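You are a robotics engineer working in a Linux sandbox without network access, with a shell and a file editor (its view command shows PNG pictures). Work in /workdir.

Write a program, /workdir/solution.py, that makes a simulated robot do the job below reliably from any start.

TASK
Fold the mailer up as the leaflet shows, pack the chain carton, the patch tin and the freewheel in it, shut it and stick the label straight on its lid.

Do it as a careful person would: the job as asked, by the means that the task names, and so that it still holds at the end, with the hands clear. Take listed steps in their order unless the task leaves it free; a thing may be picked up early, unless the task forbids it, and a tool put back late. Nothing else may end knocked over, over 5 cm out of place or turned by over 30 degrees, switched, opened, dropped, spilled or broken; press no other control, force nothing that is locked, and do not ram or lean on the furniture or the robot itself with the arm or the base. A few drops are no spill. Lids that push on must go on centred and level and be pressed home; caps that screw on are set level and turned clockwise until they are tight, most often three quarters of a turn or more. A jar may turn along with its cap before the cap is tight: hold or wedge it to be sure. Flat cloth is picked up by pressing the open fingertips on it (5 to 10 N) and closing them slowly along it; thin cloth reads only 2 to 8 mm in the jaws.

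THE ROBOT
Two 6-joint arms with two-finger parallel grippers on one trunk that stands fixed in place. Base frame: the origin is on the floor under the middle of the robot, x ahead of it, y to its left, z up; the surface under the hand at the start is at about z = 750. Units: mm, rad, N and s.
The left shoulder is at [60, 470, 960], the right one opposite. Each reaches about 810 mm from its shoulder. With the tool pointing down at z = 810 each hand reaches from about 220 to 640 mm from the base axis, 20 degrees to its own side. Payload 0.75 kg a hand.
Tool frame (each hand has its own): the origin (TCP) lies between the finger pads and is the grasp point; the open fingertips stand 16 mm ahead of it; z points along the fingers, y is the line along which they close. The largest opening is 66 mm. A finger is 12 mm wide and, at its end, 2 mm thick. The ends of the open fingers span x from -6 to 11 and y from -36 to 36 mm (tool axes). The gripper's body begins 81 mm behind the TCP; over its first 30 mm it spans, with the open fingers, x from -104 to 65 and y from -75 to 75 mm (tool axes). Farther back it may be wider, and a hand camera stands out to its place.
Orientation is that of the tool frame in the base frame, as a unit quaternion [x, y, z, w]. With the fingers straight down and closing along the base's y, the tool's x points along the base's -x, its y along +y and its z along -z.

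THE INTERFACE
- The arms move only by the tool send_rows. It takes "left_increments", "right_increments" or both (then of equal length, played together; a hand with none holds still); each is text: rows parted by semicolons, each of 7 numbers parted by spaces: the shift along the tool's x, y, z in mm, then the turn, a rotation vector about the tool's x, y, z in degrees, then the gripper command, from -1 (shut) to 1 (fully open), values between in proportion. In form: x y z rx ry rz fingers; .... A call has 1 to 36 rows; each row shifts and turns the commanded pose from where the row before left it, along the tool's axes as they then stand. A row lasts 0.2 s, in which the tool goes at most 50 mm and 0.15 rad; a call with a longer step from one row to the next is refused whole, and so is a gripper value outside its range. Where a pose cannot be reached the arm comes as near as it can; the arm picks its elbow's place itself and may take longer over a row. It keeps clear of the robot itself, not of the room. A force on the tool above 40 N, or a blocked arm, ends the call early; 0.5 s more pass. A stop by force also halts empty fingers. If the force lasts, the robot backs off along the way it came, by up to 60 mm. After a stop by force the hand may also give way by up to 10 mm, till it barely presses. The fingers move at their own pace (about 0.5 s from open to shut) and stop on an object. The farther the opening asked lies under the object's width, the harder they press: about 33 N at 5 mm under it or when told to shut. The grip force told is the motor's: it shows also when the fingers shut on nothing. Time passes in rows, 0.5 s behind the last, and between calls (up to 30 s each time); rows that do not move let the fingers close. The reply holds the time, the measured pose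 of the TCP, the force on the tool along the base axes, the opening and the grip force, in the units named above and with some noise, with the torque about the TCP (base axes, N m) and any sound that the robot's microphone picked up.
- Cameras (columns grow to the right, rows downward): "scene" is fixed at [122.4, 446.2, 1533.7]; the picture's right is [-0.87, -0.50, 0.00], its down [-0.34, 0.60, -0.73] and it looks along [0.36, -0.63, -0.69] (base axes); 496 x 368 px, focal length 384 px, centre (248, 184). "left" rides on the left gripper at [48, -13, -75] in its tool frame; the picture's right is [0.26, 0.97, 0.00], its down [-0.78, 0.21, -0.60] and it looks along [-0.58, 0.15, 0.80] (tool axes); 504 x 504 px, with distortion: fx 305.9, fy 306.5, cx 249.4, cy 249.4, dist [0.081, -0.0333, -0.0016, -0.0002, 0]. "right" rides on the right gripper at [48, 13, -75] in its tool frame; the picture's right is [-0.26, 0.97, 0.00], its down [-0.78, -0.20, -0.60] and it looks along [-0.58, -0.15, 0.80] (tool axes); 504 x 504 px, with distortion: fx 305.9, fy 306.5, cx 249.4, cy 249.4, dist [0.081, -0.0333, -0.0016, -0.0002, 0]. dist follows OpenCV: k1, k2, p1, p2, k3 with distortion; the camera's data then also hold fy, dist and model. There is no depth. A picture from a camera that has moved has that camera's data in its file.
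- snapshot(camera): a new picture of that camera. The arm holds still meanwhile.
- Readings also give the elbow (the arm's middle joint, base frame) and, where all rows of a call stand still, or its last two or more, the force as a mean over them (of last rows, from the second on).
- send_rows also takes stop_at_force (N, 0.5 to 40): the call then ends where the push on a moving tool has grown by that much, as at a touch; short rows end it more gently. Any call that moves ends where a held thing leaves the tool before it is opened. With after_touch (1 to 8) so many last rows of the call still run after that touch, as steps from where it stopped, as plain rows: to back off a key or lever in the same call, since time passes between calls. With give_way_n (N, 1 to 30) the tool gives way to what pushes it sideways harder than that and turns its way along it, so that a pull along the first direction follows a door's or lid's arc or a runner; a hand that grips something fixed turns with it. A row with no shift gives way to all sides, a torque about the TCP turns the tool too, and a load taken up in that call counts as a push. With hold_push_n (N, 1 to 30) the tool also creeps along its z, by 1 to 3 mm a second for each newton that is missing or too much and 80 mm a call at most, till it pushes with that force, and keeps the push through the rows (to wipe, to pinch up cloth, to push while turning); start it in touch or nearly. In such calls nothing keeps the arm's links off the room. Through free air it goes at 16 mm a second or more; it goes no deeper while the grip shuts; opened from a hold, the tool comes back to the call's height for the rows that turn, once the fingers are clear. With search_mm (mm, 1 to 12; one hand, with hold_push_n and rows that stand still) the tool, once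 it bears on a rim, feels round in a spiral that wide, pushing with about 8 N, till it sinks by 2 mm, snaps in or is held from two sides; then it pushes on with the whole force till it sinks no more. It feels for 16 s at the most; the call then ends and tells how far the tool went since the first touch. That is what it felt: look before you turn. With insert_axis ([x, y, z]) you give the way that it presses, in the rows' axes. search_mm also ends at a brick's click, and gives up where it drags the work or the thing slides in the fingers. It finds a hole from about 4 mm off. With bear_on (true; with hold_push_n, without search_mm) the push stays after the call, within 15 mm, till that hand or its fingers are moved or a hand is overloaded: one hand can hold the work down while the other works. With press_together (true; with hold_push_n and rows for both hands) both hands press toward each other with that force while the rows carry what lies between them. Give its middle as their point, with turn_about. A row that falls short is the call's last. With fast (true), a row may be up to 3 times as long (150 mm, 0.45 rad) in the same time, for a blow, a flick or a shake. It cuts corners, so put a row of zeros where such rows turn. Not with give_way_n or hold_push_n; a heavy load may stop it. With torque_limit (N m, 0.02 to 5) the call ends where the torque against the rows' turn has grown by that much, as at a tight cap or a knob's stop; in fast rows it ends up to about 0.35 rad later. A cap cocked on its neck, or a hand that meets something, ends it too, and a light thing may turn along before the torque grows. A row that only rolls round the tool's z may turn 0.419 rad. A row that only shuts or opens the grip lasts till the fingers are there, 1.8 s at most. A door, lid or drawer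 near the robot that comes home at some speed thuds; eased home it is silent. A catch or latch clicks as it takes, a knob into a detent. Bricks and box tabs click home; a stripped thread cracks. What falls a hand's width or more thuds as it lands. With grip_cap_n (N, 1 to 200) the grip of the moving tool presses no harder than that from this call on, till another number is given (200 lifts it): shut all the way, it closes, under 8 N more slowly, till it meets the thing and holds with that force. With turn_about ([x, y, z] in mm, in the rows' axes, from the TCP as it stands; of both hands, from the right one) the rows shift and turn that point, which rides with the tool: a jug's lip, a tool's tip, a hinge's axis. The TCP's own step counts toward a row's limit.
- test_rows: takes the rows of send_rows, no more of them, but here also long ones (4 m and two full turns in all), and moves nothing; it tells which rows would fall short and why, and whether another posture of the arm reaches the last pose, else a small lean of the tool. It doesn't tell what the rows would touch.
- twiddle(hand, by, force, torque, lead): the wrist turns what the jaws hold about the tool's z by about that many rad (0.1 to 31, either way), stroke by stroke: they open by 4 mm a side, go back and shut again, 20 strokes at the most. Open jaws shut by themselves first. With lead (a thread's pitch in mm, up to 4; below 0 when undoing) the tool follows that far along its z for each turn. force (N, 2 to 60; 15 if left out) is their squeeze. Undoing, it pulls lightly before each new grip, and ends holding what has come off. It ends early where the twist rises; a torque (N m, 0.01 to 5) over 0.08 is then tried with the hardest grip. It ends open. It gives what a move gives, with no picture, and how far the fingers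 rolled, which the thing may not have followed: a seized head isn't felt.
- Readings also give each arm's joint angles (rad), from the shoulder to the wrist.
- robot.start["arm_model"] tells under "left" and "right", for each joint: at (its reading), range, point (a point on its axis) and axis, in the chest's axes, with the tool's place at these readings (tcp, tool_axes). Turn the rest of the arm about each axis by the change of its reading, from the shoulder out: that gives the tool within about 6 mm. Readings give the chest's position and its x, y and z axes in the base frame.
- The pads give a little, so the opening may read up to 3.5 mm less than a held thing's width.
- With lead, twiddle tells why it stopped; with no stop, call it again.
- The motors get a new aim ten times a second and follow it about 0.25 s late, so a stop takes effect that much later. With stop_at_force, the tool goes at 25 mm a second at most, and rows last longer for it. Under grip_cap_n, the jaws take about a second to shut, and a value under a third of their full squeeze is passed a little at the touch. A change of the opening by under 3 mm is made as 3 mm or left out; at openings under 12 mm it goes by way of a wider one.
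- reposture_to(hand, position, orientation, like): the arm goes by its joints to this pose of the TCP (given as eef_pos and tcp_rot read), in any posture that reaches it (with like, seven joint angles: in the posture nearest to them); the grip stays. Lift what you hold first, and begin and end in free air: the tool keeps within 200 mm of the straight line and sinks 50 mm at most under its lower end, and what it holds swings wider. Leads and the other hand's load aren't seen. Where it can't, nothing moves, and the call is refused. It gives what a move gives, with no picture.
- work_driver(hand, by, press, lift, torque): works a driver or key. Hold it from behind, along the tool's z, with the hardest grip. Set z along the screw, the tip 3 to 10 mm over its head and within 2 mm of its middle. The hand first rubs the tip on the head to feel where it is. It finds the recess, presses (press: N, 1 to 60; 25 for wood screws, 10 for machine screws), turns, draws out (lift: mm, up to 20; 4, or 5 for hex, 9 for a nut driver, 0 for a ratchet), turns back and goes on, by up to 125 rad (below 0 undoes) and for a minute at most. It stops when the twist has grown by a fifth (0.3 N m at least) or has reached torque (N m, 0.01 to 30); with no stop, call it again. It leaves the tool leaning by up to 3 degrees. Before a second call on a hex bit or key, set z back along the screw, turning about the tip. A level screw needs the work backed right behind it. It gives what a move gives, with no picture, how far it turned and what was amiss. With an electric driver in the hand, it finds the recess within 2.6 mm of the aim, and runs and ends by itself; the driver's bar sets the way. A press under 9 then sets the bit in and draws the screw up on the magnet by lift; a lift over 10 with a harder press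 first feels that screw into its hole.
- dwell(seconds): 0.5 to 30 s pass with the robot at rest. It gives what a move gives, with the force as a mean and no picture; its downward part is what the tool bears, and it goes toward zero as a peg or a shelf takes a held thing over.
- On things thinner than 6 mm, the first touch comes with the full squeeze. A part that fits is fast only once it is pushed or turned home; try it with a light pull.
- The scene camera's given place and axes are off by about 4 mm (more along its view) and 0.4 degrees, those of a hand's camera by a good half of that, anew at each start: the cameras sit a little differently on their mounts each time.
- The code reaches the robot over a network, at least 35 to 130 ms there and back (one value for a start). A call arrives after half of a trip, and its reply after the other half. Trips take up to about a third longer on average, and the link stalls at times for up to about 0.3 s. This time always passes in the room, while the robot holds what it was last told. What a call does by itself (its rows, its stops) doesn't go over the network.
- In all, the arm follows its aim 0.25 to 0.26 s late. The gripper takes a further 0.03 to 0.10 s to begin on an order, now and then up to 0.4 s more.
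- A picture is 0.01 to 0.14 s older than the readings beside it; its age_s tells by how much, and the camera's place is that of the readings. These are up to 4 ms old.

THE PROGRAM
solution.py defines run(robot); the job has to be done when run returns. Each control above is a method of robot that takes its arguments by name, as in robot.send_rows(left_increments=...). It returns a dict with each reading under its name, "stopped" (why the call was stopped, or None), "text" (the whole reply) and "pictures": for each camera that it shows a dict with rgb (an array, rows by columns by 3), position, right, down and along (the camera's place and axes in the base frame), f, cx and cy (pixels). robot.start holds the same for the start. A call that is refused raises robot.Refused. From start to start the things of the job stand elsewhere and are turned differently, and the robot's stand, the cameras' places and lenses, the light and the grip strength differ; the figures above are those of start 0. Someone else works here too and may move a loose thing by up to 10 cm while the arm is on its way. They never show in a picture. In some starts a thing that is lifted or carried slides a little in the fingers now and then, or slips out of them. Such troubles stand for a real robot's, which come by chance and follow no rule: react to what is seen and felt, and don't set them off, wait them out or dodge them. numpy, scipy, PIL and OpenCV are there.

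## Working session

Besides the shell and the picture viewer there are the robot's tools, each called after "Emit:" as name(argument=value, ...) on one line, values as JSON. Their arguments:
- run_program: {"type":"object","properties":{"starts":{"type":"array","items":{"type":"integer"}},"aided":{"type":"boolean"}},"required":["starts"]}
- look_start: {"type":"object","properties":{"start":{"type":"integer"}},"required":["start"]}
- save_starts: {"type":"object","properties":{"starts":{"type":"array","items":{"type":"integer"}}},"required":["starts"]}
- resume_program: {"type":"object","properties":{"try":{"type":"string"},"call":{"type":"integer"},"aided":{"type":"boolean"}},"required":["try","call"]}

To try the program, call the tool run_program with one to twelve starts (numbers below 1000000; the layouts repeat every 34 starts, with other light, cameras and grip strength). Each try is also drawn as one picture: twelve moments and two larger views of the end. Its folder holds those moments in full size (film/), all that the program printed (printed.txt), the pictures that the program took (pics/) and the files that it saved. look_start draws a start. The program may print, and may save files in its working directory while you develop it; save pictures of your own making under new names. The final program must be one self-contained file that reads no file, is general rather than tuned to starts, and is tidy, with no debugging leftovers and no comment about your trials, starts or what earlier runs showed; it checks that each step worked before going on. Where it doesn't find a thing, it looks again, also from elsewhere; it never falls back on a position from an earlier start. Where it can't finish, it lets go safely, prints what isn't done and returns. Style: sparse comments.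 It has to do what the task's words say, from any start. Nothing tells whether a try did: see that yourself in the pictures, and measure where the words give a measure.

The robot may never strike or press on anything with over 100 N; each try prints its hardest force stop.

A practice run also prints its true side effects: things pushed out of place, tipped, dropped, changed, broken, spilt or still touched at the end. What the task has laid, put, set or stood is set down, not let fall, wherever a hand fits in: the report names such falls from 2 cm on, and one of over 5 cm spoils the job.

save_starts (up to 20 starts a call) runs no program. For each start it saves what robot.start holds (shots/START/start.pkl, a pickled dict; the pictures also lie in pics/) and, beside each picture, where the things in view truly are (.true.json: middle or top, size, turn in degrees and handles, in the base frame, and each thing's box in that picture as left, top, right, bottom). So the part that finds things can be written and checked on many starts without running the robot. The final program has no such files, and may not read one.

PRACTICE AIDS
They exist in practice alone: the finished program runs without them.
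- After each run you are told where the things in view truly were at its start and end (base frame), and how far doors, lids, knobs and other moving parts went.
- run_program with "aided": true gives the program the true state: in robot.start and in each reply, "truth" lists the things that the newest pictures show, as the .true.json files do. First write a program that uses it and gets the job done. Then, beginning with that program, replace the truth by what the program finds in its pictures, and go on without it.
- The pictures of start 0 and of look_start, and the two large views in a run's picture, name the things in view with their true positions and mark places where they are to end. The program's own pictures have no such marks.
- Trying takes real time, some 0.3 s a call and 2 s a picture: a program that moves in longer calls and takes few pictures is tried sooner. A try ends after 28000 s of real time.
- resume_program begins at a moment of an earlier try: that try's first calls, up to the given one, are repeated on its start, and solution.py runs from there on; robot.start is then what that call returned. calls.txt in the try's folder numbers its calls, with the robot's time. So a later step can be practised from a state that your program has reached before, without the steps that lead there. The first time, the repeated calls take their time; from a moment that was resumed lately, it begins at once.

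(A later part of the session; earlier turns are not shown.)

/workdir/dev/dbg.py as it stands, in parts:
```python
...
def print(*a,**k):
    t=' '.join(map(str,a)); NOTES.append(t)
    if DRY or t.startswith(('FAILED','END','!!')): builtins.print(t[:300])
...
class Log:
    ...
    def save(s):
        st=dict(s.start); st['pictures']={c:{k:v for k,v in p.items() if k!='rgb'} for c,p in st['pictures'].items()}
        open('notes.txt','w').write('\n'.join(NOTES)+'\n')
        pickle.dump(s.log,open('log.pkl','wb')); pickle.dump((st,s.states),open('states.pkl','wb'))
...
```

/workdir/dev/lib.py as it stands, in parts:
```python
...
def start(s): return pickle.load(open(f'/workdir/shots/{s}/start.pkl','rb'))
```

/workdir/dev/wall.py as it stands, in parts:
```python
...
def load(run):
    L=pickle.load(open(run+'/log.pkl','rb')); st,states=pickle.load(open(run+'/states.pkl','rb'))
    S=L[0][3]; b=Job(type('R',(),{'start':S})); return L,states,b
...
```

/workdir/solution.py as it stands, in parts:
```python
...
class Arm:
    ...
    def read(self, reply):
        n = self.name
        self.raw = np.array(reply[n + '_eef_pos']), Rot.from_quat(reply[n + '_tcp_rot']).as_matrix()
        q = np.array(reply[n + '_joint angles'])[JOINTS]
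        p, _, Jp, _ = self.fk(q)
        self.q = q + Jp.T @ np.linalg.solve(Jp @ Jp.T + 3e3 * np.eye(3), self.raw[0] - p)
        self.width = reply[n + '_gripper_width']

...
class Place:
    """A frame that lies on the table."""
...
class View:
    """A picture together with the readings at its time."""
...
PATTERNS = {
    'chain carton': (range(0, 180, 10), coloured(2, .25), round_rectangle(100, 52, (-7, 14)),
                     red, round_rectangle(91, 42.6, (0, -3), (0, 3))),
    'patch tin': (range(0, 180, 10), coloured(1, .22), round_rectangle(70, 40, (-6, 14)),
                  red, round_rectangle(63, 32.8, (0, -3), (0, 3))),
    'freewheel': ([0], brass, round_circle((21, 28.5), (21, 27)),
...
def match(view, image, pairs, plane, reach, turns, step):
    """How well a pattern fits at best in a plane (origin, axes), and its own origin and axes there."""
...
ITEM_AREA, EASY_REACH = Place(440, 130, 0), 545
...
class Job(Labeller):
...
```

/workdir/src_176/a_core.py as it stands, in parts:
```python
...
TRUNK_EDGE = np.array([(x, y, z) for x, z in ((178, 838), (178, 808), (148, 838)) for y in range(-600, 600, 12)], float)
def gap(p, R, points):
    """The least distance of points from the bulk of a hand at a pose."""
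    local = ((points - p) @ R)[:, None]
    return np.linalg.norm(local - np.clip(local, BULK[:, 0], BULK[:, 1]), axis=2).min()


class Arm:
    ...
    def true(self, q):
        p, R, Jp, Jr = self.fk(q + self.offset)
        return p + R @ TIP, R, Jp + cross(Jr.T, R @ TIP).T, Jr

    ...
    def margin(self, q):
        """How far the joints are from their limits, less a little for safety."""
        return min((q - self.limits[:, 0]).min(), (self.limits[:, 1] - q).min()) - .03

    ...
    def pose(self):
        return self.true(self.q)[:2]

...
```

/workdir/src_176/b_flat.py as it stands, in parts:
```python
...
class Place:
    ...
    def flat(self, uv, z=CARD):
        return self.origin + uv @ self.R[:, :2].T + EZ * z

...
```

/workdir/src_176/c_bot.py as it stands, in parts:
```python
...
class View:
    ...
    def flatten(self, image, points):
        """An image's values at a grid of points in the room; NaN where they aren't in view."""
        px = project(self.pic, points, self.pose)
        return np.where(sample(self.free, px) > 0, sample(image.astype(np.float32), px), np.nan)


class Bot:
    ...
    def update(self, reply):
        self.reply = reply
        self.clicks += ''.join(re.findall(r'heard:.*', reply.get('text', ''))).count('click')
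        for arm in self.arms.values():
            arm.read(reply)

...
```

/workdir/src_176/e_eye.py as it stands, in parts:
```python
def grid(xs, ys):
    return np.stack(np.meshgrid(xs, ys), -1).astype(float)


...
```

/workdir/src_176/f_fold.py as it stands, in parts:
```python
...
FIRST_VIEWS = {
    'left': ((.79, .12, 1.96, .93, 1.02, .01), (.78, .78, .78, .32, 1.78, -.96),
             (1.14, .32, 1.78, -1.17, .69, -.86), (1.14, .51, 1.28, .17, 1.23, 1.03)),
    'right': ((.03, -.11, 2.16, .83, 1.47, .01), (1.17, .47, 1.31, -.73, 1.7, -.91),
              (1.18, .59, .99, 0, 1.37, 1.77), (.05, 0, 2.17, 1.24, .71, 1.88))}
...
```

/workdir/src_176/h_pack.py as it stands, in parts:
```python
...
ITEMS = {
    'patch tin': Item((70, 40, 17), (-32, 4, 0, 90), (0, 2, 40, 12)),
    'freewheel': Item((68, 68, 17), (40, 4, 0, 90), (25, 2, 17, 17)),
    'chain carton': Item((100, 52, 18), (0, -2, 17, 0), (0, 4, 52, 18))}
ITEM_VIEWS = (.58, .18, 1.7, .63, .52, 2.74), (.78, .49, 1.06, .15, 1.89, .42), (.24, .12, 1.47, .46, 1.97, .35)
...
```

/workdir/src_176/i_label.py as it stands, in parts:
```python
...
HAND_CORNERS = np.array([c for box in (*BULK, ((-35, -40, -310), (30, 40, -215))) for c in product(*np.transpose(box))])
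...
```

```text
The mailer is folded, packed, shut and labelled.

start 396: the program ran to its end; ended at 1437 s after 529 calls; force stops 1, the hardest at 40 N; side effects: none; picture: runs/176_start396/film.png
truly, at the start (base frame, mm): mailer middle [318.0, -109.0, 751.0], turned -92.0 degrees; chain carton middle [571.0, 212.0, 759.0], turned -81.0 degrees; mailer inside top [322.0, -109.0, 753.0], turned -92.0 degrees; patch tin middle [469.0, 78.0, 758.0], turned 85.0 degrees; freewheel middle [420.0, 176.0, 758.0], turned 64.0 degrees; label middle [428.0, -481.0, 825.0], turned -72.0 degrees; mailer right back ear middle [401.0, -227.0, 751.0], turned to 0.0 degrees (shut 90.0, open 0.0); mailer right outer wall middle [314.0, -234.0, 751.0], turned to -0.0 degrees (shut 90.0, open 0.0); mailer right wall top middle [313.0, -269.0, 751.0], turned to 0.0 degrees (shut 90.0, open 0.0); mailer back wall middle [406.0, -112.0, 751.0], turned to -0.0 degrees (shut 90.0, open 0.0); mailer right inner wall middle [312.0, -303.0, 751.0], turned to 0.0 degrees (shut 90.0, open 0.0); mailer right lid wing middle [489.0, -220.0, 751.0], turned to 0.0 degrees (shut 90.0, open 0.0); mailer right front ear middle [227.0, -221.0, 751.0], turned to -0.0 degrees (shut 90.0, open 0.0); mailer lid middle [492.0, -115.0, 751.0], turned to -0.0 degrees (shut 90.0, open 0.0); mailer front wall middle [230.0, -106.0, 751.0], turned to 0.0 degrees (shut 90.0, open 0.0); mailer left back ear middle [408.0, 3.0, 751.0], turned to 0.0 degrees (shut 90.0, open 0.0)
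truly, at the end (base frame, mm): label middle [385.0, -45.0, 814.0], turned -79.0 degrees; mailer right wall top middle [397.0, -114.0, 815.0], turned to 90.3 degrees (shut 90.0, open 0.0); mailer right outer wall middle [398.0, -117.0, 783.0], turned to 89.6 degrees (shut 90.0, open 0.0); mailer right lid wing middle [396.0, -106.0, 789.0], turned to 89.0 degrees (shut 90.0, open 0.0); mailer right inner wall middle [396.0, -110.0, 783.0], turned to 89.0 degrees (shut 90.0, open 0.0); mailer left wall top middle [360.0, 63.0, 815.0], turned to 88.3 degrees (shut 90.0, open 0.0); mailer left outer wall middle [359.0, 66.0, 783.0], turned to 89.6 degrees (shut 90.0, open 0.0); mailer left inner wall middle [360.0, 59.0, 784.0], turned to 91.0 degrees (shut 90.0, open 0.0); mailer left lid wing middle [363.0, 53.0, 789.0], turned to 95.6 degrees (shut 90.0, open 0.0); mailer lid middle [379.0, -26.0, 812.0], turned to 91.5 degrees (shut 90.0, open 0.0); mailer front wall middle [323.0, -37.0, 783.0], turned to 89.4 degrees (shut 90.0, open 0.0); mailer tuck flap middle [326.0, -37.0, 782.0], turned to 88.1 degrees (shut 90.0, open 0.0); label feeder middle [466.0, -468.0, 787.0], turned -72.0 degrees; mailer back wall middle [433.0, -14.0, 783.0], turned to 90.9 degrees (shut 90.0, open 0.0); mailer leaflet middle [762.0, -124.0, 883.0], turned -89.0 degrees
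truly, parts that move: mailer right back ear turns from 90 (shut) to 0 (open) degrees: 0 at the start, -0.1 to 172 on the way, 89.5 at the end; mailer right outer wall turns from 90 (shut) to 0 (open) degrees: -0 at the start, -0 to 91 on the way, 89.6 at the end; mailer right wall top turns from 90 (shut) to 0 (open) degrees: 0 at the start, 0 to 99.1 on the way, 90.3 at the end; mailer back wall turns from 90 (shut) to 0 (open) degrees: -0 at the start, -0.1 to 91.2 on the way, 90.9 at the end; mailer right inner wall turns from 90 (shut) to 0 (open) degrees: 0 at the start, 0 to 106.1 on the way, 89 at the end; mailer right lid wing turns from 90 (shut) to 0 (open) degrees: 0 at the start, -5.1 to 104 on the way, 89 at the end; mailer right front ear turns from 90 (shut) to 0 (open) degrees: -0 at the start, -46.7 to 152.3 on the way, 89.5 at the end; mailer lid turns from 90 (shut) to 0 (open) degrees: -0 at the start, -57.3 to 91.5 on the way, 91.5 at the end
The mailer is folded, packed, shut and labelled.

start 397: the program ran to its end; ended at 1394 s after 505 calls; force stops 0; side effects: none; picture: runs/176_start397/film.png
truly, at the start (base frame, mm): mailer middle [353.0, -85.0, 751.0], turned -101.0 degrees; chain carton middle [570.0, 89.0, 759.0], turned -40.0 degrees; mailer inside top [357.0, -86.0, 753.0], turned -101.0 degrees; patch tin middle [257.0, 144.0, 758.0], turned -96.0 degrees; freewheel middle [290.0, 233.0, 758.0], turned -175.0 degrees; label middle [588.0, -486.0, 825.0], turned -78.0 degrees; mailer right outer wall middle [329.0, -208.0, 751.0], turned to -0.0 degrees (shut 90.0, open 0.0); mailer right front ear middle [246.0, -182.0, 751.0], turned to -0.0 degrees (shut 90.0, open 0.0); mailer front wall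 middle [267.0, -69.0, 751.0], turned to 0.0 degrees (shut 90.0, open 0.0); mailer right wall top middle [323.0, -242.0, 751.0], turned to 0.0 degrees (shut 90.0, open 0.0); mailer right back ear middle [416.0, -215.0, 751.0], turned to 0.0 degrees (shut 90.0, open 0.0); mailer right inner wall middle [316.0, -276.0, 751.0], turned to 0.0 degrees (shut 90.0, open 0.0); mailer back wall middle [440.0, -102.0, 751.0], turned to -0.0 degrees (shut 90.0, open 0.0); mailer left inner wall middle [390.0, 105.0, 751.0], turned to 0.0 degrees (shut 90.0, open 0.0); mailer left wall top middle [384.0, 72.0, 751.0], turned to 0.0 degrees (shut 90.0, open 0.0); mailer left front ear middle [290.0, 44.0, 751.0], turned to -0.0 degrees (shut 90.0, open 0.0)
truly, at the end (base frame, mm): label middle [382.0, -48.0, 814.0], turned -91.0 degrees; mailer right wall top middle [381.0, -121.0, 815.0], turned to 85.0 degrees (shut 90.0, open 0.0); mailer right outer wall middle [381.0, -124.0, 783.0], turned to 89.6 degrees (shut 90.0, open 0.0); mailer right lid wing middle [382.0, -113.0, 789.0], turned to 89.0 degrees (shut 90.0, open 0.0); mailer right inner wall middle [381.0, -117.0, 784.0], turned to 94.3 degrees (shut 90.0, open 0.0); mailer left wall top middle [383.0, 60.0, 815.0], turned to 81.9 degrees (shut 90.0, open 0.0); mailer left outer wall middle [383.0, 63.0, 783.0], turned to 89.6 degrees (shut 90.0, open 0.0); mailer left inner wall middle [383.0, 56.0, 784.0], turned to 97.4 degrees (shut 90.0, open 0.0); mailer lid middle [383.0, -31.0, 812.0], turned to 91.5 degrees (shut 90.0, open 0.0); mailer front wall middle [325.0, -30.0, 783.0], turned to 89.4 degrees (shut 90.0, open 0.0); mailer tuck flap middle [328.0, -30.0, 782.0], turned to 88.1 degrees (shut 90.0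, open 0.0); mailer back wall middle [438.0, -31.0, 783.0], turned to 90.9 degrees (shut 90.0, open 0.0); label feeder middle [628.0, -477.0, 787.0], turned -78.0 degrees
truly, parts that move: mailer right outer wall turns from 90 (shut) to 0 (open) degrees: -0 at the start, -0 to 91 on the way, 89.6 at the end; mailer right front ear turns from 90 (shut) to 0 (open) degrees: -0 at the start, -60.9 to 151.9 on the way, 89.5 at the end; mailer front wall turns from 90 (shut) to 0 (open) degrees: 0 at the start, -0.1 to 155.6 on the way, 89.4 at the end; mailer right wall top turns from 90 (shut) to 0 (open) degrees: 0 at the start, -0.1 to 99.1 on the way, 85 at the end; mailer right back ear turns from 90 (shut) to 0 (open) degrees: 0 at the start, -0.1 to 172 on the way, 89.5 at the end; mailer right inner wall turns from 90 (shut) to 0 (open) degrees: 0 at the start, -0.1 to 108.3 on the way, 94.3 at the end; mailer back wall turns from 90 (shut) to 0 (open) degrees: -0 at the start, -0.1 to 91.2 on the way, 90.9 at the end; mailer left inner wall turns from 90 (shut) to 0 (open) degrees: 0 at the start, 0 to 110.8 on the way, 97.4 at the end
The mailer is folded, packed, shut and labelled.

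start 398: the program ran to its end; ended at 1349 s after 477 calls; force stops 0; side effects: none; picture: runs/176_start398/film.png
truly, at the start (base frame, mm): mailer middle [338.0, -70.0, 751.0], turned -101.0 degrees; chain carton middle [484.0, 123.0, 759.0], turned 102.0 degrees; mailer inside top [341.0, -71.0, 753.0], turned -101.0 degrees; patch tin middle [611.0, 98.0, 758.0], turned -39.0 degrees; freewheel middle [274.0, 225.0, 758.0], turned 48.0 degrees; label middle [397.0, -486.0, 825.0], turned -76.0 degrees; mailer right back ear middle [400.0, -200.0, 751.0], turned to 0.0 degrees (shut 90.0, open 0.0); mailer right outer wall middle [313.0, -193.0, 751.0], turned to -0.0 degrees (shut 90.0, open 0.0); mailer right wall top middle [306.0, -227.0, 751.0], turned to 0.0 degrees (shut 90.0, open 0.0); mailer back wall middle [424.0, -87.0, 751.0], turned to -0.0 degrees (shut 90.0, open 0.0); mailer right lid wing middle [489.0, -207.0, 751.0], turned to 0.0 degrees (shut 90.0, open 0.0); mailer right inner wall middle [300.0, -260.0, 751.0], turned to 0.0 degrees (shut 90.0, open 0.0); mailer lid middle [509.0, -104.0, 751.0], turned to -0.0 degrees (shut 90.0, open 0.0); mailer left inner wall middle [375.0, 120.0, 751.0], turned to 0.0 degrees (shut 90.0, open 0.0); mailer left wall top middle [369.0, 87.0, 751.0], turned to 0.0 degrees (shut 90.0, open 0.0); mailer left outer wall middle [362.0, 53.0, 751.0], turned to -0.0 degrees (shut 90.0, open 0.0)
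truly, at the end (base frame, mm): mailer middle [385.0, -21.0, 751.0], turned -82.0 degrees; label middle [391.0, -40.0, 814.0], turned -82.0 degrees; mailer right wall top middle [397.0, -111.0, 815.0], turned to 86.0 degrees (shut 90.0, open 0.0); mailer right outer wall middle [397.0, -114.0, 783.0], turned to 89.6 degrees (shut 90.0, open 0.0); mailer right lid wing middle [397.0, -103.0, 789.0], turned to 89.0 degrees (shut 90.0, open 0.0); mailer right inner wall middle [396.0, -107.0, 784.0], turned to 93.3 degrees (shut 90.0, open 0.0); mailer left wall top middle [373.0, 68.0, 815.0], turned to 87.8 degrees (shut 90.0, open 0.0); mailer left outer wall middle [372.0, 71.0, 783.0], turned to 89.6 degrees (shut 90.0, open 0.0); mailer left inner wall middle [373.0, 64.0, 784.0], turned to 91.6 degrees (shut 90.0, open 0.0); mailer left lid wing middle [375.0, 59.0, 789.0], turned to 93.3 degrees (shut 90.0, open 0.0); mailer lid middle [385.0, -21.0, 812.0], turned to 91.5 degrees (shut 90.0, open 0.0); label feeder middle [436.0, -476.0, 787.0], turned -76.0 degrees; mailer front wall middle [328.0, -29.0, 783.0], turned to 89.4 degrees (shut 90.0, open 0.0); mailer tuck flap middle [331.0, -28.0, 782.0], turned to 88.1 degrees (shut 90.0, open 0.0); mailer back wall middle [440.0, -14.0, 783.0], turned to 90.9 degrees (shut 90.0, open 0.0)
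truly, parts that move: mailer right back ear turns from 90 (shut) to 0 (open) degrees: 0 at the start, -0.1 to 172 on the way, 89.6 at the end; mailer right outer wall turns from 90 (shut) to 0 (open) degrees: -0 at the start, -0.1 to 91 on the way, 89.6 at the end; mailer right wall top turns from 90 (shut) to 0 (open) degrees: 0 at the start, -0.8 to 98.9 on the way, 86 at the end; mailer back wall turns from 90 (shut) to 0 (open) degrees: -0 at the start, -0.1 to 91.2 on the way, 90.9 at the end; mailer right lid wing turns from 90 (shut) to 0 (open) degrees: 0 at the start, -4.7 to 98.9 on the way, 89 at the end; mailer right inner wall turns from 90 (shut) to 0 (open) degrees: 0 at the start, 0 to 109.9 on the way, 93.3 at the end; mailer lid turns from 90 (shut) to 0 (open) degrees: -0 at the start, -31.7 to 91.5 on the way, 91.5 at the end; mailer left inner wall turns from 90 (shut) to 0 (open) degrees: 0 at the start, 0 to 110.2 on the way, 91.6 at the end
The mailer is folded, packed, shut and labelled.
```

```bash
cd /workdir && cmp solution.py tmp/solution_176.py && echo same; awk '{printf "%s", ($4=="dwell"?"D":$4=="snapshot"?"s":$4=="send_rows"?".":"?")} END{print ""}' runs/176_start394/calls.txt; ls runs/176_start394/pics | grep png | tr '\n' ' '
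```

```text
same
..s.s.s.s..s.s.s.s..s...s.s.s.s.s..........s.s..........s.s...........s.s.s.s.s.s.s..s.s.s.s.s.s.s.....s..s...s.s.s.s.s.s.s..s.s.s.s.s.s.s.....s..s...s.s.s.s.s.s.s..s.s.s.s.s.s.s.....s..s...s.s.s.s.s.s.s..s.s.s.s.s.s.s.....s..s...s.s.s.s.s.s.s..s.s.s.s.s.s.s.....s..s...s.s.s.s.s.s.s..s.s.s.s.s.s.s...
000_left.png 000_right.png 000_scene.png 003_right.png 006_right.png 009_right.png 011_right.png 015_left.png 018_left.png 020_left.png 023_left.png 027_right.png 033_left.png 036_left.png 038_left.png 041_left.png 043_left.png 057_left.png 059_left.png 073_left.png 075_left.png 090_left.png 092_left.png 094_left.png 097_left.png 099_left.png 102_left.png 104_left.png 108_left.png 111_left.png 113_left.png 115_left.png 117_left.png 120_left.png 122_left.png 129_right.png 133_right.png 138_left.png 140_left.png 142_left.png 144_left.png 147_left.png 149_left.png 151_left.png 155_left.png 157_left.png 159_left.png 162_left.png 164_left.png 166_left.png 168_left.png 175_right.png 179_right.png 183_left.png 186_left.png 188_left.png 190_left.png 192_left.png 194_left.png 197_left.png 200_left.png 202_left.png 204_left.png 207_left.png 209_left.png 211_left.png 213_left.png 220_right.png 223_right.png 228_left.png 230_left.png 232_left.png 234_left.png 237_left.png 239_left.png 241_left.png 244_left.png 247_left.png 249_left.png 251_left.png 253_left.png 255_left.png 257_left.png 264_right.png 267_right.png 272_left.png 274_left.png 276_left.png 278_left.png 280_left.png 282_left.png 285_left.png 288_left.png 290_left.png 292_left.png 294_left.png 296_left.png 298_left.png 301_left.png 307_right.png 310_right.png 315_left.png 317_left.png 319_left.png 321_left.png 323_left.png 325_left.png 327_left.png 331_left.png 333_left.png 335_left.png 337_left.png 339_left.png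 341_left.png 343_left.png 
```

Emit:
save_starts(starts=[394])

```text
shots/394: start.pkl, pics/000_scene.true.json, pics/000_right.true.json, pics/000_left.true.json
```

```bash
cd /workdir && cat > tmp/t394.py <<'E'
import json,pickle,numpy as np
from PIL import Image
exec(open('solution.py').read())
class R: start=pickle.load(open('shots/394/start.pkl','rb'))
b=Job(R); print(b.arms['left'].balance)
N=('090','092','094','097','099','102')
W=Image.new('RGB',(504*3,504*2))
for i,n in enumerate(N):
    im=Image.open(f'runs/176_start394/pics/{n}_left.png').convert('RGB'); W.paste(im,((i%3)*504,(i//3)*504))
    pic=json.load(open(f'runs/176_start394/pics/{n}_left.json')); pic['rgb']=np.array(im)*b.arms['left'].balance
    v=View(pic)
    turns, coarse, outline, fine, lines = PATTERNS['freewheel']
    o=[]
    for around,reach in ((ITEM_AREA,300),(Place(603,279,0),40)):
        s,pl=match(v,coarse(v.logs),outline,(around((0,0,17)),around.R),reach,turns,3)
        f,pl=match(v, fine(v.logs), lines, pl, 10,[0], .7)
        o.append((round(float(s),2),round(float(f),2),*pl[0][:2].astype(int).tolist()))
    print(n,o)
W.save('tmp/v394.png')
E
python tmp/t394.py
```

```text
[1.31055122 1.25639505 1.29905863]
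090 [(0.29, 0.08, 213, -76), (0.0, 0.0, 554, 230)]
092 [(0.4, 0.1, 534, 239), (0.32, 0.11, 633, 254)]
094 [(0.47, 0.13, 549, 324), (0.64, 0.84, 602, 288)]
097 [(0.31, 0.13, 382, 174), (0.0, 0.0, 554, 230)]
099 [(0.23, 0.1, 554, -171), (0.0, 0.0, 554, 230)]
102 [(0.2, 0.09, 394, 15), (0.0, 0.0, 554, 230)]
```

View /workdir/tmp/v394.png

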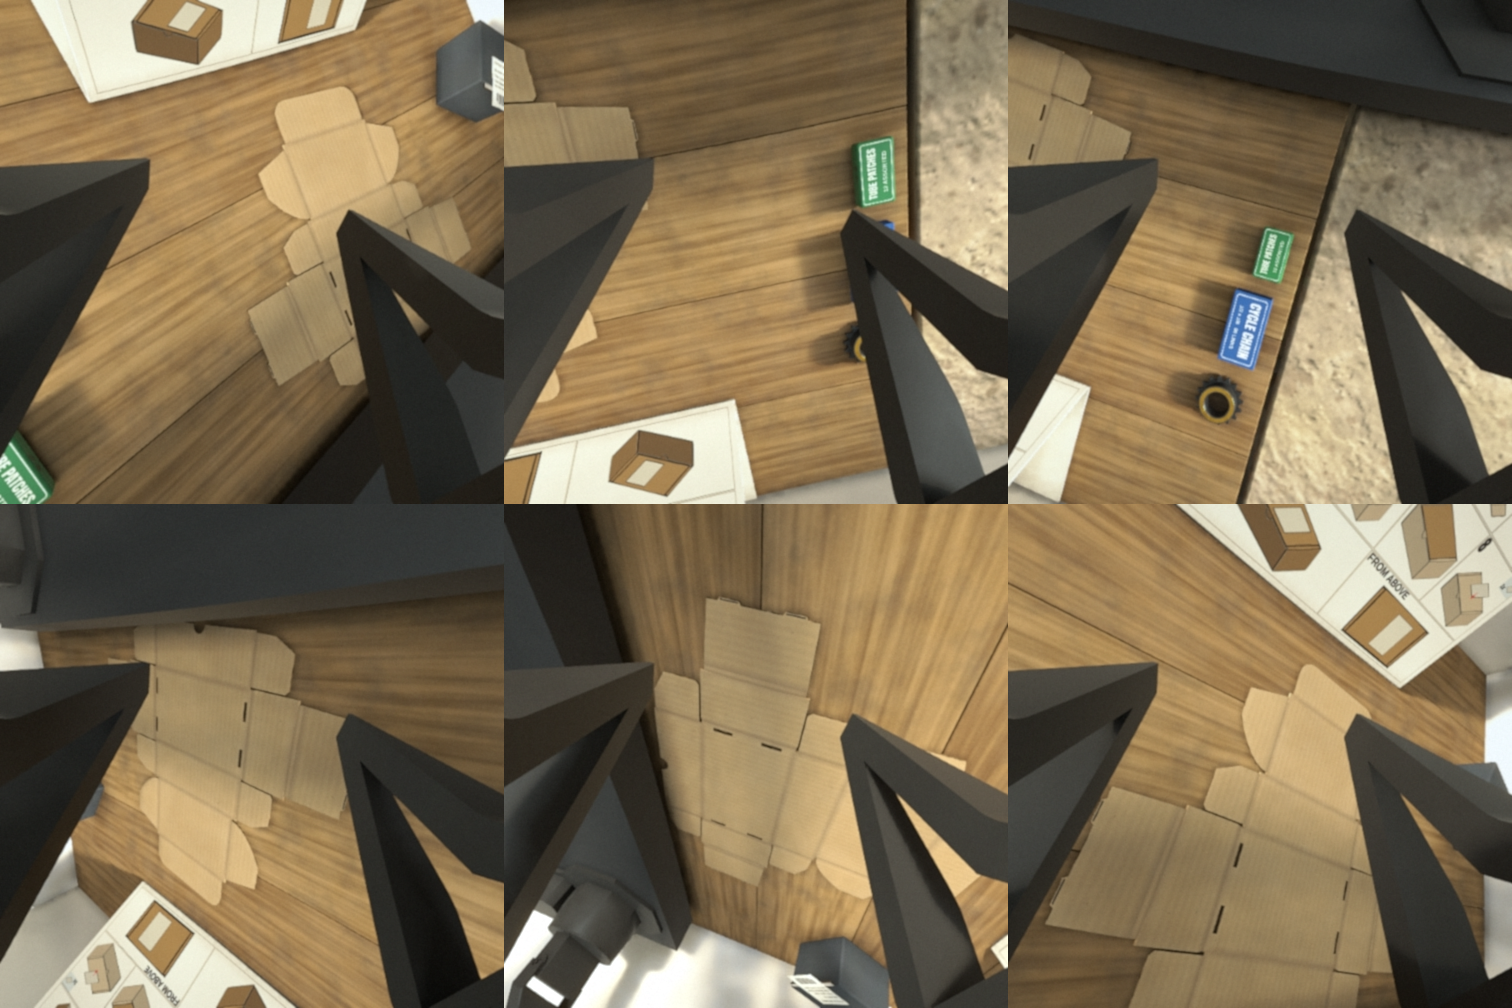

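```bash
cd /workdir && ls -d runs/*/log.pkl | awk -F/ '{print $2}' | cut -d_ -f1 | uniq -c | tail -32 | tr '\n' ';'; cat > tmp/fw_data.py <<'E'
import glob,pickle,numpy as np,sys
exec(''.join(open(f).read() for f in sorted(glob.glob('src/*.py'))))
out=[]
for f in sorted(glob.glob('runs/1[3-7]*_start*/log.pkl')):
    try: log=pickle.load(open(f,'rb'))
    except Exception as e: continue
    if log[0][0]!=0 or 'truth' not in log[0][3]: continue
    class R: start=log[0][3]
    b=Job(R); T={}
    for n,k,a,r in log:
        for t in r.get('truth',[]): T[t['name']]=t
        if k=='snapshot' and a['camera']=='left' and 'left_eef_pos' in r:
            b.update(r); arm=b.arms['left']
            if min(np.abs(arm.q-q).max() for q in ITEM_VIEWS)<.08 and all(x in T for x in ITEMS):
                v=View(r['pictures']['left'],arm)
                out.append(dict(run=f.split('/')[1],n=n,pic={**v.pic,'rgb':v.pic['rgb'].astype(np.float16)},free=v.free,T={x:(T[x]['centre'],T[x]['tilt']) for x in ITEMS},fresh=[t['name'] for t in r.get('truth',[])]))
print(len(out),len({o['run'] for o in out}))
pickle.dump(out[::2][:420],open('tmp/fw.pkl','wb'))
E
timeout 500 python tmp/fw_data.py; nproc
```

```text
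      1 133;      1 134;      1 135;      3 137;      1 138;      1 139;      1 140;      1 141;     12 144;      1 145;      1 146;      1 147;      1 148;      1 149;      1 150;      1 151;      1 152;      1 153;      1 154;      1 155;      1 156;      1 157;      1 158;      8 161;      1 162;      1 163;      1 164;      1 165;      1 170;      7 171;      8 174;      1 175;0 0
2
```

```bash
cd /workdir && cat > tmp/cover.py <<'E'
import glob,pickle,numpy as np
np.set_printoptions(suppress=True,precision=2,linewidth=200)
exec(''.join(open(f).read() for f in sorted(glob.glob('src/*.py'))))
class R: start=pickle.load(open('shots/394/start.pkl','rb'))
b=Job(R); a=b.arms['left']; pic=R.start['pictures']['left']
xs,ys=np.arange(240,661,30),np.arange(-30,361,30)
G=Place(0,0,0).flat(grid(xs,ys),17)
def cov(q):
    v=View(pic,a); v.q=np.array(q); ok=np.ones(G.shape[:2],bool)
    for d in ((30,0,0),(-30,0,0),(0,30,0),(0,-30,0)):
        ok&=~np.isnan(v.flatten(np.ones((504,504)),G+d))
    c=v.pose[0]; r=G-c; dist=np.linalg.norm(r,axis=2)
    return ok&(dist<520)&(-r[...,2]/dist>.6)
base=sum(cov(q).astype(int) for q in ITEM_VIEWS)
print(xs); print(base)
for q in ITEM_VIEWS: print(q,a.true(np.array(q))[0].round(),a.true(np.array(q))[1][:,2])
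print('first',sum(cov(q).astype(int) for q in FIRST_VIEWS['left']).sum())
rng=np.random.default_rng(0); C=[]
for i in range(1500):
    q=np.round(np.array(ITEM_VIEWS[i%3])+rng.uniform(-1,1,6)*[.35,.2,.25,.5,.35,.9],2)
    p,Q=a.true(q)[:2]
    if a.margin(q)>.1 and p[2]>1020 and p[0]<560 and p[1]<420 and (p+HAND_CORNERS@Q.T)[:,2].min()>1020 and gap(p,Q,TRUNK_EDGE)>60 and q[4]>.6: C.append((q,cov(q)))
tot=base.copy()
for k in range(3):
    q,c=max(C,key=lambda x:(x[1]*.3**tot).sum()); tot=tot+c; print(tuple(q.tolist()),a.true(q)[0].round(),c.sum())
print(tot)
E
timeout 500 python tmp/cover.py
```

```text
[240 270 300 330 360 390 420 450 480 510 540 570 600 630 660]
[[1 1 1 1 1 1 1 1 1 2 2 2 2 2 2]
 [2 1 1 1 1 1 1 1 2 2 2 2 2 2 2]
 [3 3 1 1 1 1 1 2 2 2 2 1 2 2 2]
 [3 3 1 1 1 2 2 2 2 2 1 1 1 2 2]
 [3 2 2 1 2 2 2 2 2 1 1 1 1 1 2]
 [3 3 2 2 2 2 2 2 1 2 2 2 1 1 1]
 [2 3 3 3 3 3 3 2 2 2 2 2 2 1 1]
 [1 2 3 3 3 3 2 2 2 2 2 2 2 2 1]
 [1 2 2 3 3 3 2 2 2 2 2 2 2 2 1]
 [1 2 2 2 3 2 1 1 1 1 1 1 1 1 1]
 [1 2 2 2 2 1 1 1 1 1 1 1 1 1 1]
 [1 2 2 2 2 1 1 1 1 1 1 1 1 1 1]
 [1 2 2 2 2 2 1 1 1 1 1 1 1 1 1]
 [1 2 1 1 2 2 1 1 1 1 1 1 1 1 1]]
(0.58, 0.18, 1.7, 0.63, 0.52, 2.74) [ 489.  114. 1017.] [ 0.43 -0.63 -0.65]
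(0.78, 0.49, 1.06, 0.15, 1.89, 0.42) [ 340.  147. 1000.] [-0.31  0.11 -0.95]
(0.24, 0.12, 1.47, 0.46, 1.97, 0.35) [ 334.  311. 1071.] [-0.49 -0.3  -0.82]
first 133
(0.16, 0.13, 1.55, 0.61, 1.79, 0.29) [ 363.  298. 1053.] 148
(0.59, 0.15, 1.47, 0.32, 0.83, 2.13) [ 482.  123. 1078.] 128
(0.35, 0.18, 1.46, 0.65, 1.72, 0.26) [ 357.  224. 1058.] 133
[[2 2 2 3 3 3 3 3 3 4 4 3 3 3 3]
 [3 3 3 3 2 2 2 3 4 4 4 4 3 3 3]
 [5 5 3 3 3 2 2 3 4 4 4 3 4 3 3]
 [5 5 3 3 3 4 3 3 3 4 4 4 3 4 3]
 [5 4 4 3 4 4 4 4 5 4 4 4 4 3 3]
 [5 5 4 4 4 4 4 5 4 5 5 5 4 4 3]
 [4 5 5 5 5 5 5 5 5 5 5 5 5 4 4]
 [3 4 5 5 4 4 5 5 5 5 5 5 5 5 4]
 [3 4 4 4 4 4 4 4 5 5 5 5 5 5 4]
 [3 4 4 3 4 4 3 3 3 3 4 4 4 4 4]
 [3 4 4 3 4 3 3 3 3 3 3 3 4 4 4]
 [2 3 4 2 3 2 3 3 3 3 3 3 3 3 4]
 [2 3 2 3 3 3 2 3 3 3 3 3 3 3 3]
 [2 3 1 1 2 3 2 2 2 3 3 3 3 3 3]]
```

```bash
cd /workdir && cmp solution.py tmp/solution_176.py && echo same && wc -l solution.py src/*.py && ls runs | tail -15
```

```text
same
  2235 solution.py
   226 src/a_core.py
   122 src/b_flat.py
   261 src/c_bot.py
    92 src/d_box.py
   195 src/e_eye.py
   509 src/f_fold.py
   157 src/g_lid.py
   318 src/h_pack.py
   186 src/i_label.py
   231 src/j_job.py
  4532 total
174_start385
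174_start386
175_start330
176_start387
176_start388
176_start389
176_start390
176_start391
176_start392
176_start393
176_start394
176_start395
176_start396
176_start397
176_start398
```

```bash
cd /workdir && cat src/e_eye.py
```

```text
def grid(xs, ys):
    return np.stack(np.meshgrid(xs, ys), -1).astype(float)


def round_rectangle(length, width, *offsets):
    """Pairs of points along a rectangle, each offset outwards from it."""
    pairs = []
    for n, half in ((vec(1, 0), (length / 2, width / 2)), (vec(0, 1), (width / 2, length / 2))):
        for t in np.linspace(5 - half[1], half[1] - 5, int(half[1] / 3)):
            pairs += [[s * (n * (half[0] + d) + n[::-1] * t) for d in pair] for s in (-1, 1) for pair in offsets]
    return np.array(pairs)


def round_circle(*radii):
    return np.array([[r * vec(cosd(a), sind(a)) for r in pair] for a in range(0, 360, 10) for pair in radii])


def coloured(channel, least):
    def mask(logs):
        found = (logs[..., channel] - logs[..., 0] > least) & (logs.argmax(2) == channel)
        return cv2.morphologyEx(found.astype(np.uint8), cv2.MORPH_CLOSE, np.ones((11, 11), np.uint8))
    return mask


def brass(logs):
    return 2 * logs[..., 0] - logs[..., 2]


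def white(logs):
    return 2.5 * logs[..., 2]


def bright(logs):
    return 2 * logs[..., 0]


def red(logs):
    return logs[..., 0]


# name: turns to try, then for finding and for fitting: what stands out, and pairs of points where it does and doesn't
PATTERNS = {
    'chain carton': (range(0, 180, 10), coloured(2, .25), round_rectangle(100, 52, (-7, 14)),
                     red, round_rectangle(91, 42.6, (0, -3), (0, 3))),
    'patch tin': (range(0, 180, 10), coloured(1, .22), round_rectangle(70, 40, (-6, 14)),
                  red, round_rectangle(63, 32.8, (0, -3), (0, 3))),
    'freewheel': ([0], brass, round_circle((21, 28.5), (21, 27)),
                  brass, round_circle((23, 26.5), (19.5, 16))),
    'label': (range(-80, 91, 10), white, round_rectangle(85, 60, (-4, 6)),
              bright, round_rectangle(85, 60, (-1.5, 1.5)))}


def match(view, image, pairs, plane, reach, turns, step):
    """How well a pattern fits at best in a plane (origin, axes), and its own origin and axes there."""
    k, m = int(reach / step), int(np.linalg.norm(pairs, axis=2).max() / step) + 1
    axis, size, (origin, R) = np.arange(-k - m, k + m + 1) * step, 2 * k + 1, plane
    flat = view.flatten(image, origin + grid(axis, axis) @ R[:, :2].T)
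    best = -np.inf, None
    for turn in turns:
        score = np.zeros((size, size), np.float32)
        for (i, j), (a, b) in np.round(pairs @ rot(EZ, turn)[:2, :2].T / step).astype(int) + m:
            score += np.nan_to_num(np.clip(flat[j:j + size, i:i + size] - flat[b:b + size, a:a + size], -1, 1))
        j, i = np.unravel_index(cv2.GaussianBlur(score, (0, 0), 1).argmax(), score.shape)
        if score[j, i] / len(pairs) > best[0]:
            best = score[j, i] / len(pairs), (origin + R @ vec(i - k, j - k, 0) * step, R @ rot(EZ, turn))
    return best


def find_in_plane(view, name, plane, reach):
    turns, coarse, outline, fine, lines = PATTERNS[name]
    score, plane = match(view, coarse(view.logs), outline, plane, reach, turns, 3)
    if score < .4:
        return 0, plane
    fit, plane = match(view, fine(view.logs), lines, plane, 10, np.arange(-12, 13) if turns[1:] else [0], .7)
    return score + fit, plane


def find_pattern(view, name, z, around, reach):
    """How well a thing whose top is at height z shows in a view, and its place."""
    score, (origin, R) = find_in_plane(view, name, (around((0, 0, z)), around.R), reach)
    return score, Place(*origin[:2], np.arctan2(R[1, 0], R[0, 0]))


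def table_colours(views, xs, ys):
    """Warmth and brightness of a grid on the table in each view, measured from those of the wood."""
    points, colours = Place(0, 0, 0).flat(grid(xs, ys), 0), []
    for view in views:
        warmth, blue = (view.flatten(x, points) for x in (view.logs[..., 0] - view.logs[..., 2], view.logs[..., 2]))
        seen = ~np.isnan(blue) & (xs < 600)
        if seen.sum() > 200:
            wood = seen & (warmth > np.percentile(warmth[seen], 80) - .15)
            colours.append((warmth - np.median(warmth[wood]), blue - np.median(blue[wood])))
    return np.array(colours).swapaxes(0, 1)


def table_end(views, xs, ys):
    """The row of a grid at which the wood ends."""
    warmth, blue = table_colours(views, xs, ys)
    wood, seen = ((np.abs(warmth) < .17) & (blue > -.4)).any(0).sum(1), (~np.isnan(blue)).any(0).sum(1)
    beyond = np.convolve(wood < .25 * seen + 1, np.ones(3))[2:] == 3
    beyond[:wood.argmax()] = False
    return np.append(ys[beyond], ys[-1])[0]


def room_behind(views, things):
    """How far back the table is free of the white leaflet behind the working spot."""
    xs, ys = np.arange(280, 720, 3), np.arange(-105, 280, 3)
    warmth, blue = table_colours(views, xs, ys)
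    paper = ((warmth < -.3) & (blue > .5)).any(0) & (ys < 85)[:, None] & (xs > 600)
    for thing in things:
        paper &= np.linalg.norm(grid(xs, ys) - thing.origin[:2], axis=2) > 75
    paper = cv2.morphologyEx(paper.astype(np.uint8), cv2.MORPH_OPEN, np.ones((9, 3), np.uint8))
    return np.append(xs[paper.any(0)], xs[-1])[0]


FOLD_RANGES = {'front': (0, 104), 'back': (0, 100), 'lid': (-51, 94), 'flap': (-15, 121), 'ear': (-45, 130),
               'outer': (0, 91), 'top': (0, 100), 'inner': (0, 100), 'wing': (-15, 130)}


class Edges:
    """Scores how well an outline in the room lies on the edges in a view."""

    def __init__(self, view, blur=1.0):
        self.pic, self.pose = view.pic, view.pose
        blue, warmth = view.logs[..., 2], view.logs[..., 0] - view.logs[..., 2]
        hand = ((warmth < .2) & (blue < np.log(105))).astype(np.uint8)
        kernel = np.ones((7, 7), np.uint8)
        hand = cv2.dilate(cv2.morphologyEx(hand, cv2.MORPH_OPEN, kernel), kernel)
        self.usable = (view.free * (1 - hand)).astype(np.float32)
        slopes = [g for x in (blue, 1.5 * warmth) for g in np.gradient(cv2.GaussianBlur(x, (0, 0), blur))]
        self.slopes = np.dstack(slopes) * blur ** .7

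    def score(self, points, along):
        """For arrays (candidate, point, xyz), the score of each point."""
        px = project(self.pic, points, self.pose)
        t = project(self.pic, points + along, self.pose) - px
        t /= np.linalg.norm(t, axis=-1, keepdims=True) + 1e-9
        tx, ty = t[..., 0], t[..., 1]
        blue_y, blue_x, warm_y, warm_x = np.moveaxis(sample(self.slopes, px), -1, 0)
        across = np.hypot(blue_y * tx - blue_x * ty, warm_y * tx - warm_x * ty)
        lengthwise = np.hypot(blue_y * ty + blue_x * tx, warm_y * ty + warm_x * tx)
        return (across / (across + 2 * lengthwise + .03) - .25) * sample(self.usable, px)


def fit_place(edges, place, folds, names, reach, turn, step):
    """The mailer's best place within a reach and a turn of the given one, and the mean score of the edges in view."""
    k = int(reach / step)
    shifts = np.c_[grid(*[np.arange(-k, k + 1) * step] * 2).reshape(-1, 2), np.zeros((2 * k + 1) ** 2)]
    outlines = []
    for e in edges:
        points, along, seen = visible_edges(e.pose[0], place, folds, names)
        outlines.append((e, points[seen] - place.origin, along[seen]))
    best = -np.inf, place, 0
    for a in np.arange(-int(turn / step * 2), int(turn / step * 2) + 1) * step / 2:
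        R = rot(EZ, a).T
        scores = np.hstack([e.score(place.origin + shifts[:, None] + points @ R, along @ R)
                            for e, points, along in outlines])
        i = scores.sum(1).argmax()
        if scores[i].sum() > best[0]:
            total, count = scores[i].sum(), (scores[i] != 0).sum()
            best = total, Place(*(place.xyt + [*shifts[i, :2], np.radians(a)])), total / (count + 10)
    return best[1:]


def outline_score(edges, place, folds):
    """How much of the mailer's outline shows in the views; lines that fall together in a picture count once."""
    total = 0
    for e in edges:
        points, along, seen = visible_edges(e.pose[0], place, folds, PANELS)
        points, along = np.vstack([(points + along * d)[seen] for d in (-2, 0, 2)]), np.vstack([along[seen]] * 3)
        cells = project(e.pic, points, e.pose) // 3 @ [1, 20000]
        _, cell, count = np.unique(cells, return_inverse=True, return_counts=True)
        total += (e.score(points[None], along)[0] / count[cell]).sum()
    return total


def track(views, place, folds, loose, reach):
    """Fit the mailer's place and its loose folds, starting from what is expected. Gives both and a score."""
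    coarse, rough, fine = ([Edges(view, blur) for view in views] for blur in (4, 2, 1))
    firm = [name for name in PANELS if not any(name in carried_by(other) for other in loose)]
    if reach > 12:
        place = fit_place(coarse, place, folds, firm, reach, 30, 6)[0]
    place = fit_place(rough, place, folds, firm, 12, 6, 3)[0]
    place = fit_place(fine, place, folds, firm, 3, 1.5, 1)[0]
    found = dict(folds)
    for edges in (rough, rough, fine):
        for name in filter(loose.__contains__, PANELS):
            angles = found[name] + np.arange(-3, 4) if edges is fine else np.arange(*FOLD_RANGES[name.split()[-1]], 3)
            scores = [outline_score(edges, place, {**found, name: a}) - min(abs(a - folds[name]) / 5, 4)
                      for a in angles]
            found[name] = angles[np.argmax(scores)]
    place, score = fit_place(fine, place, found, PANELS, 2, 1, .5)
    return place, found, score
```

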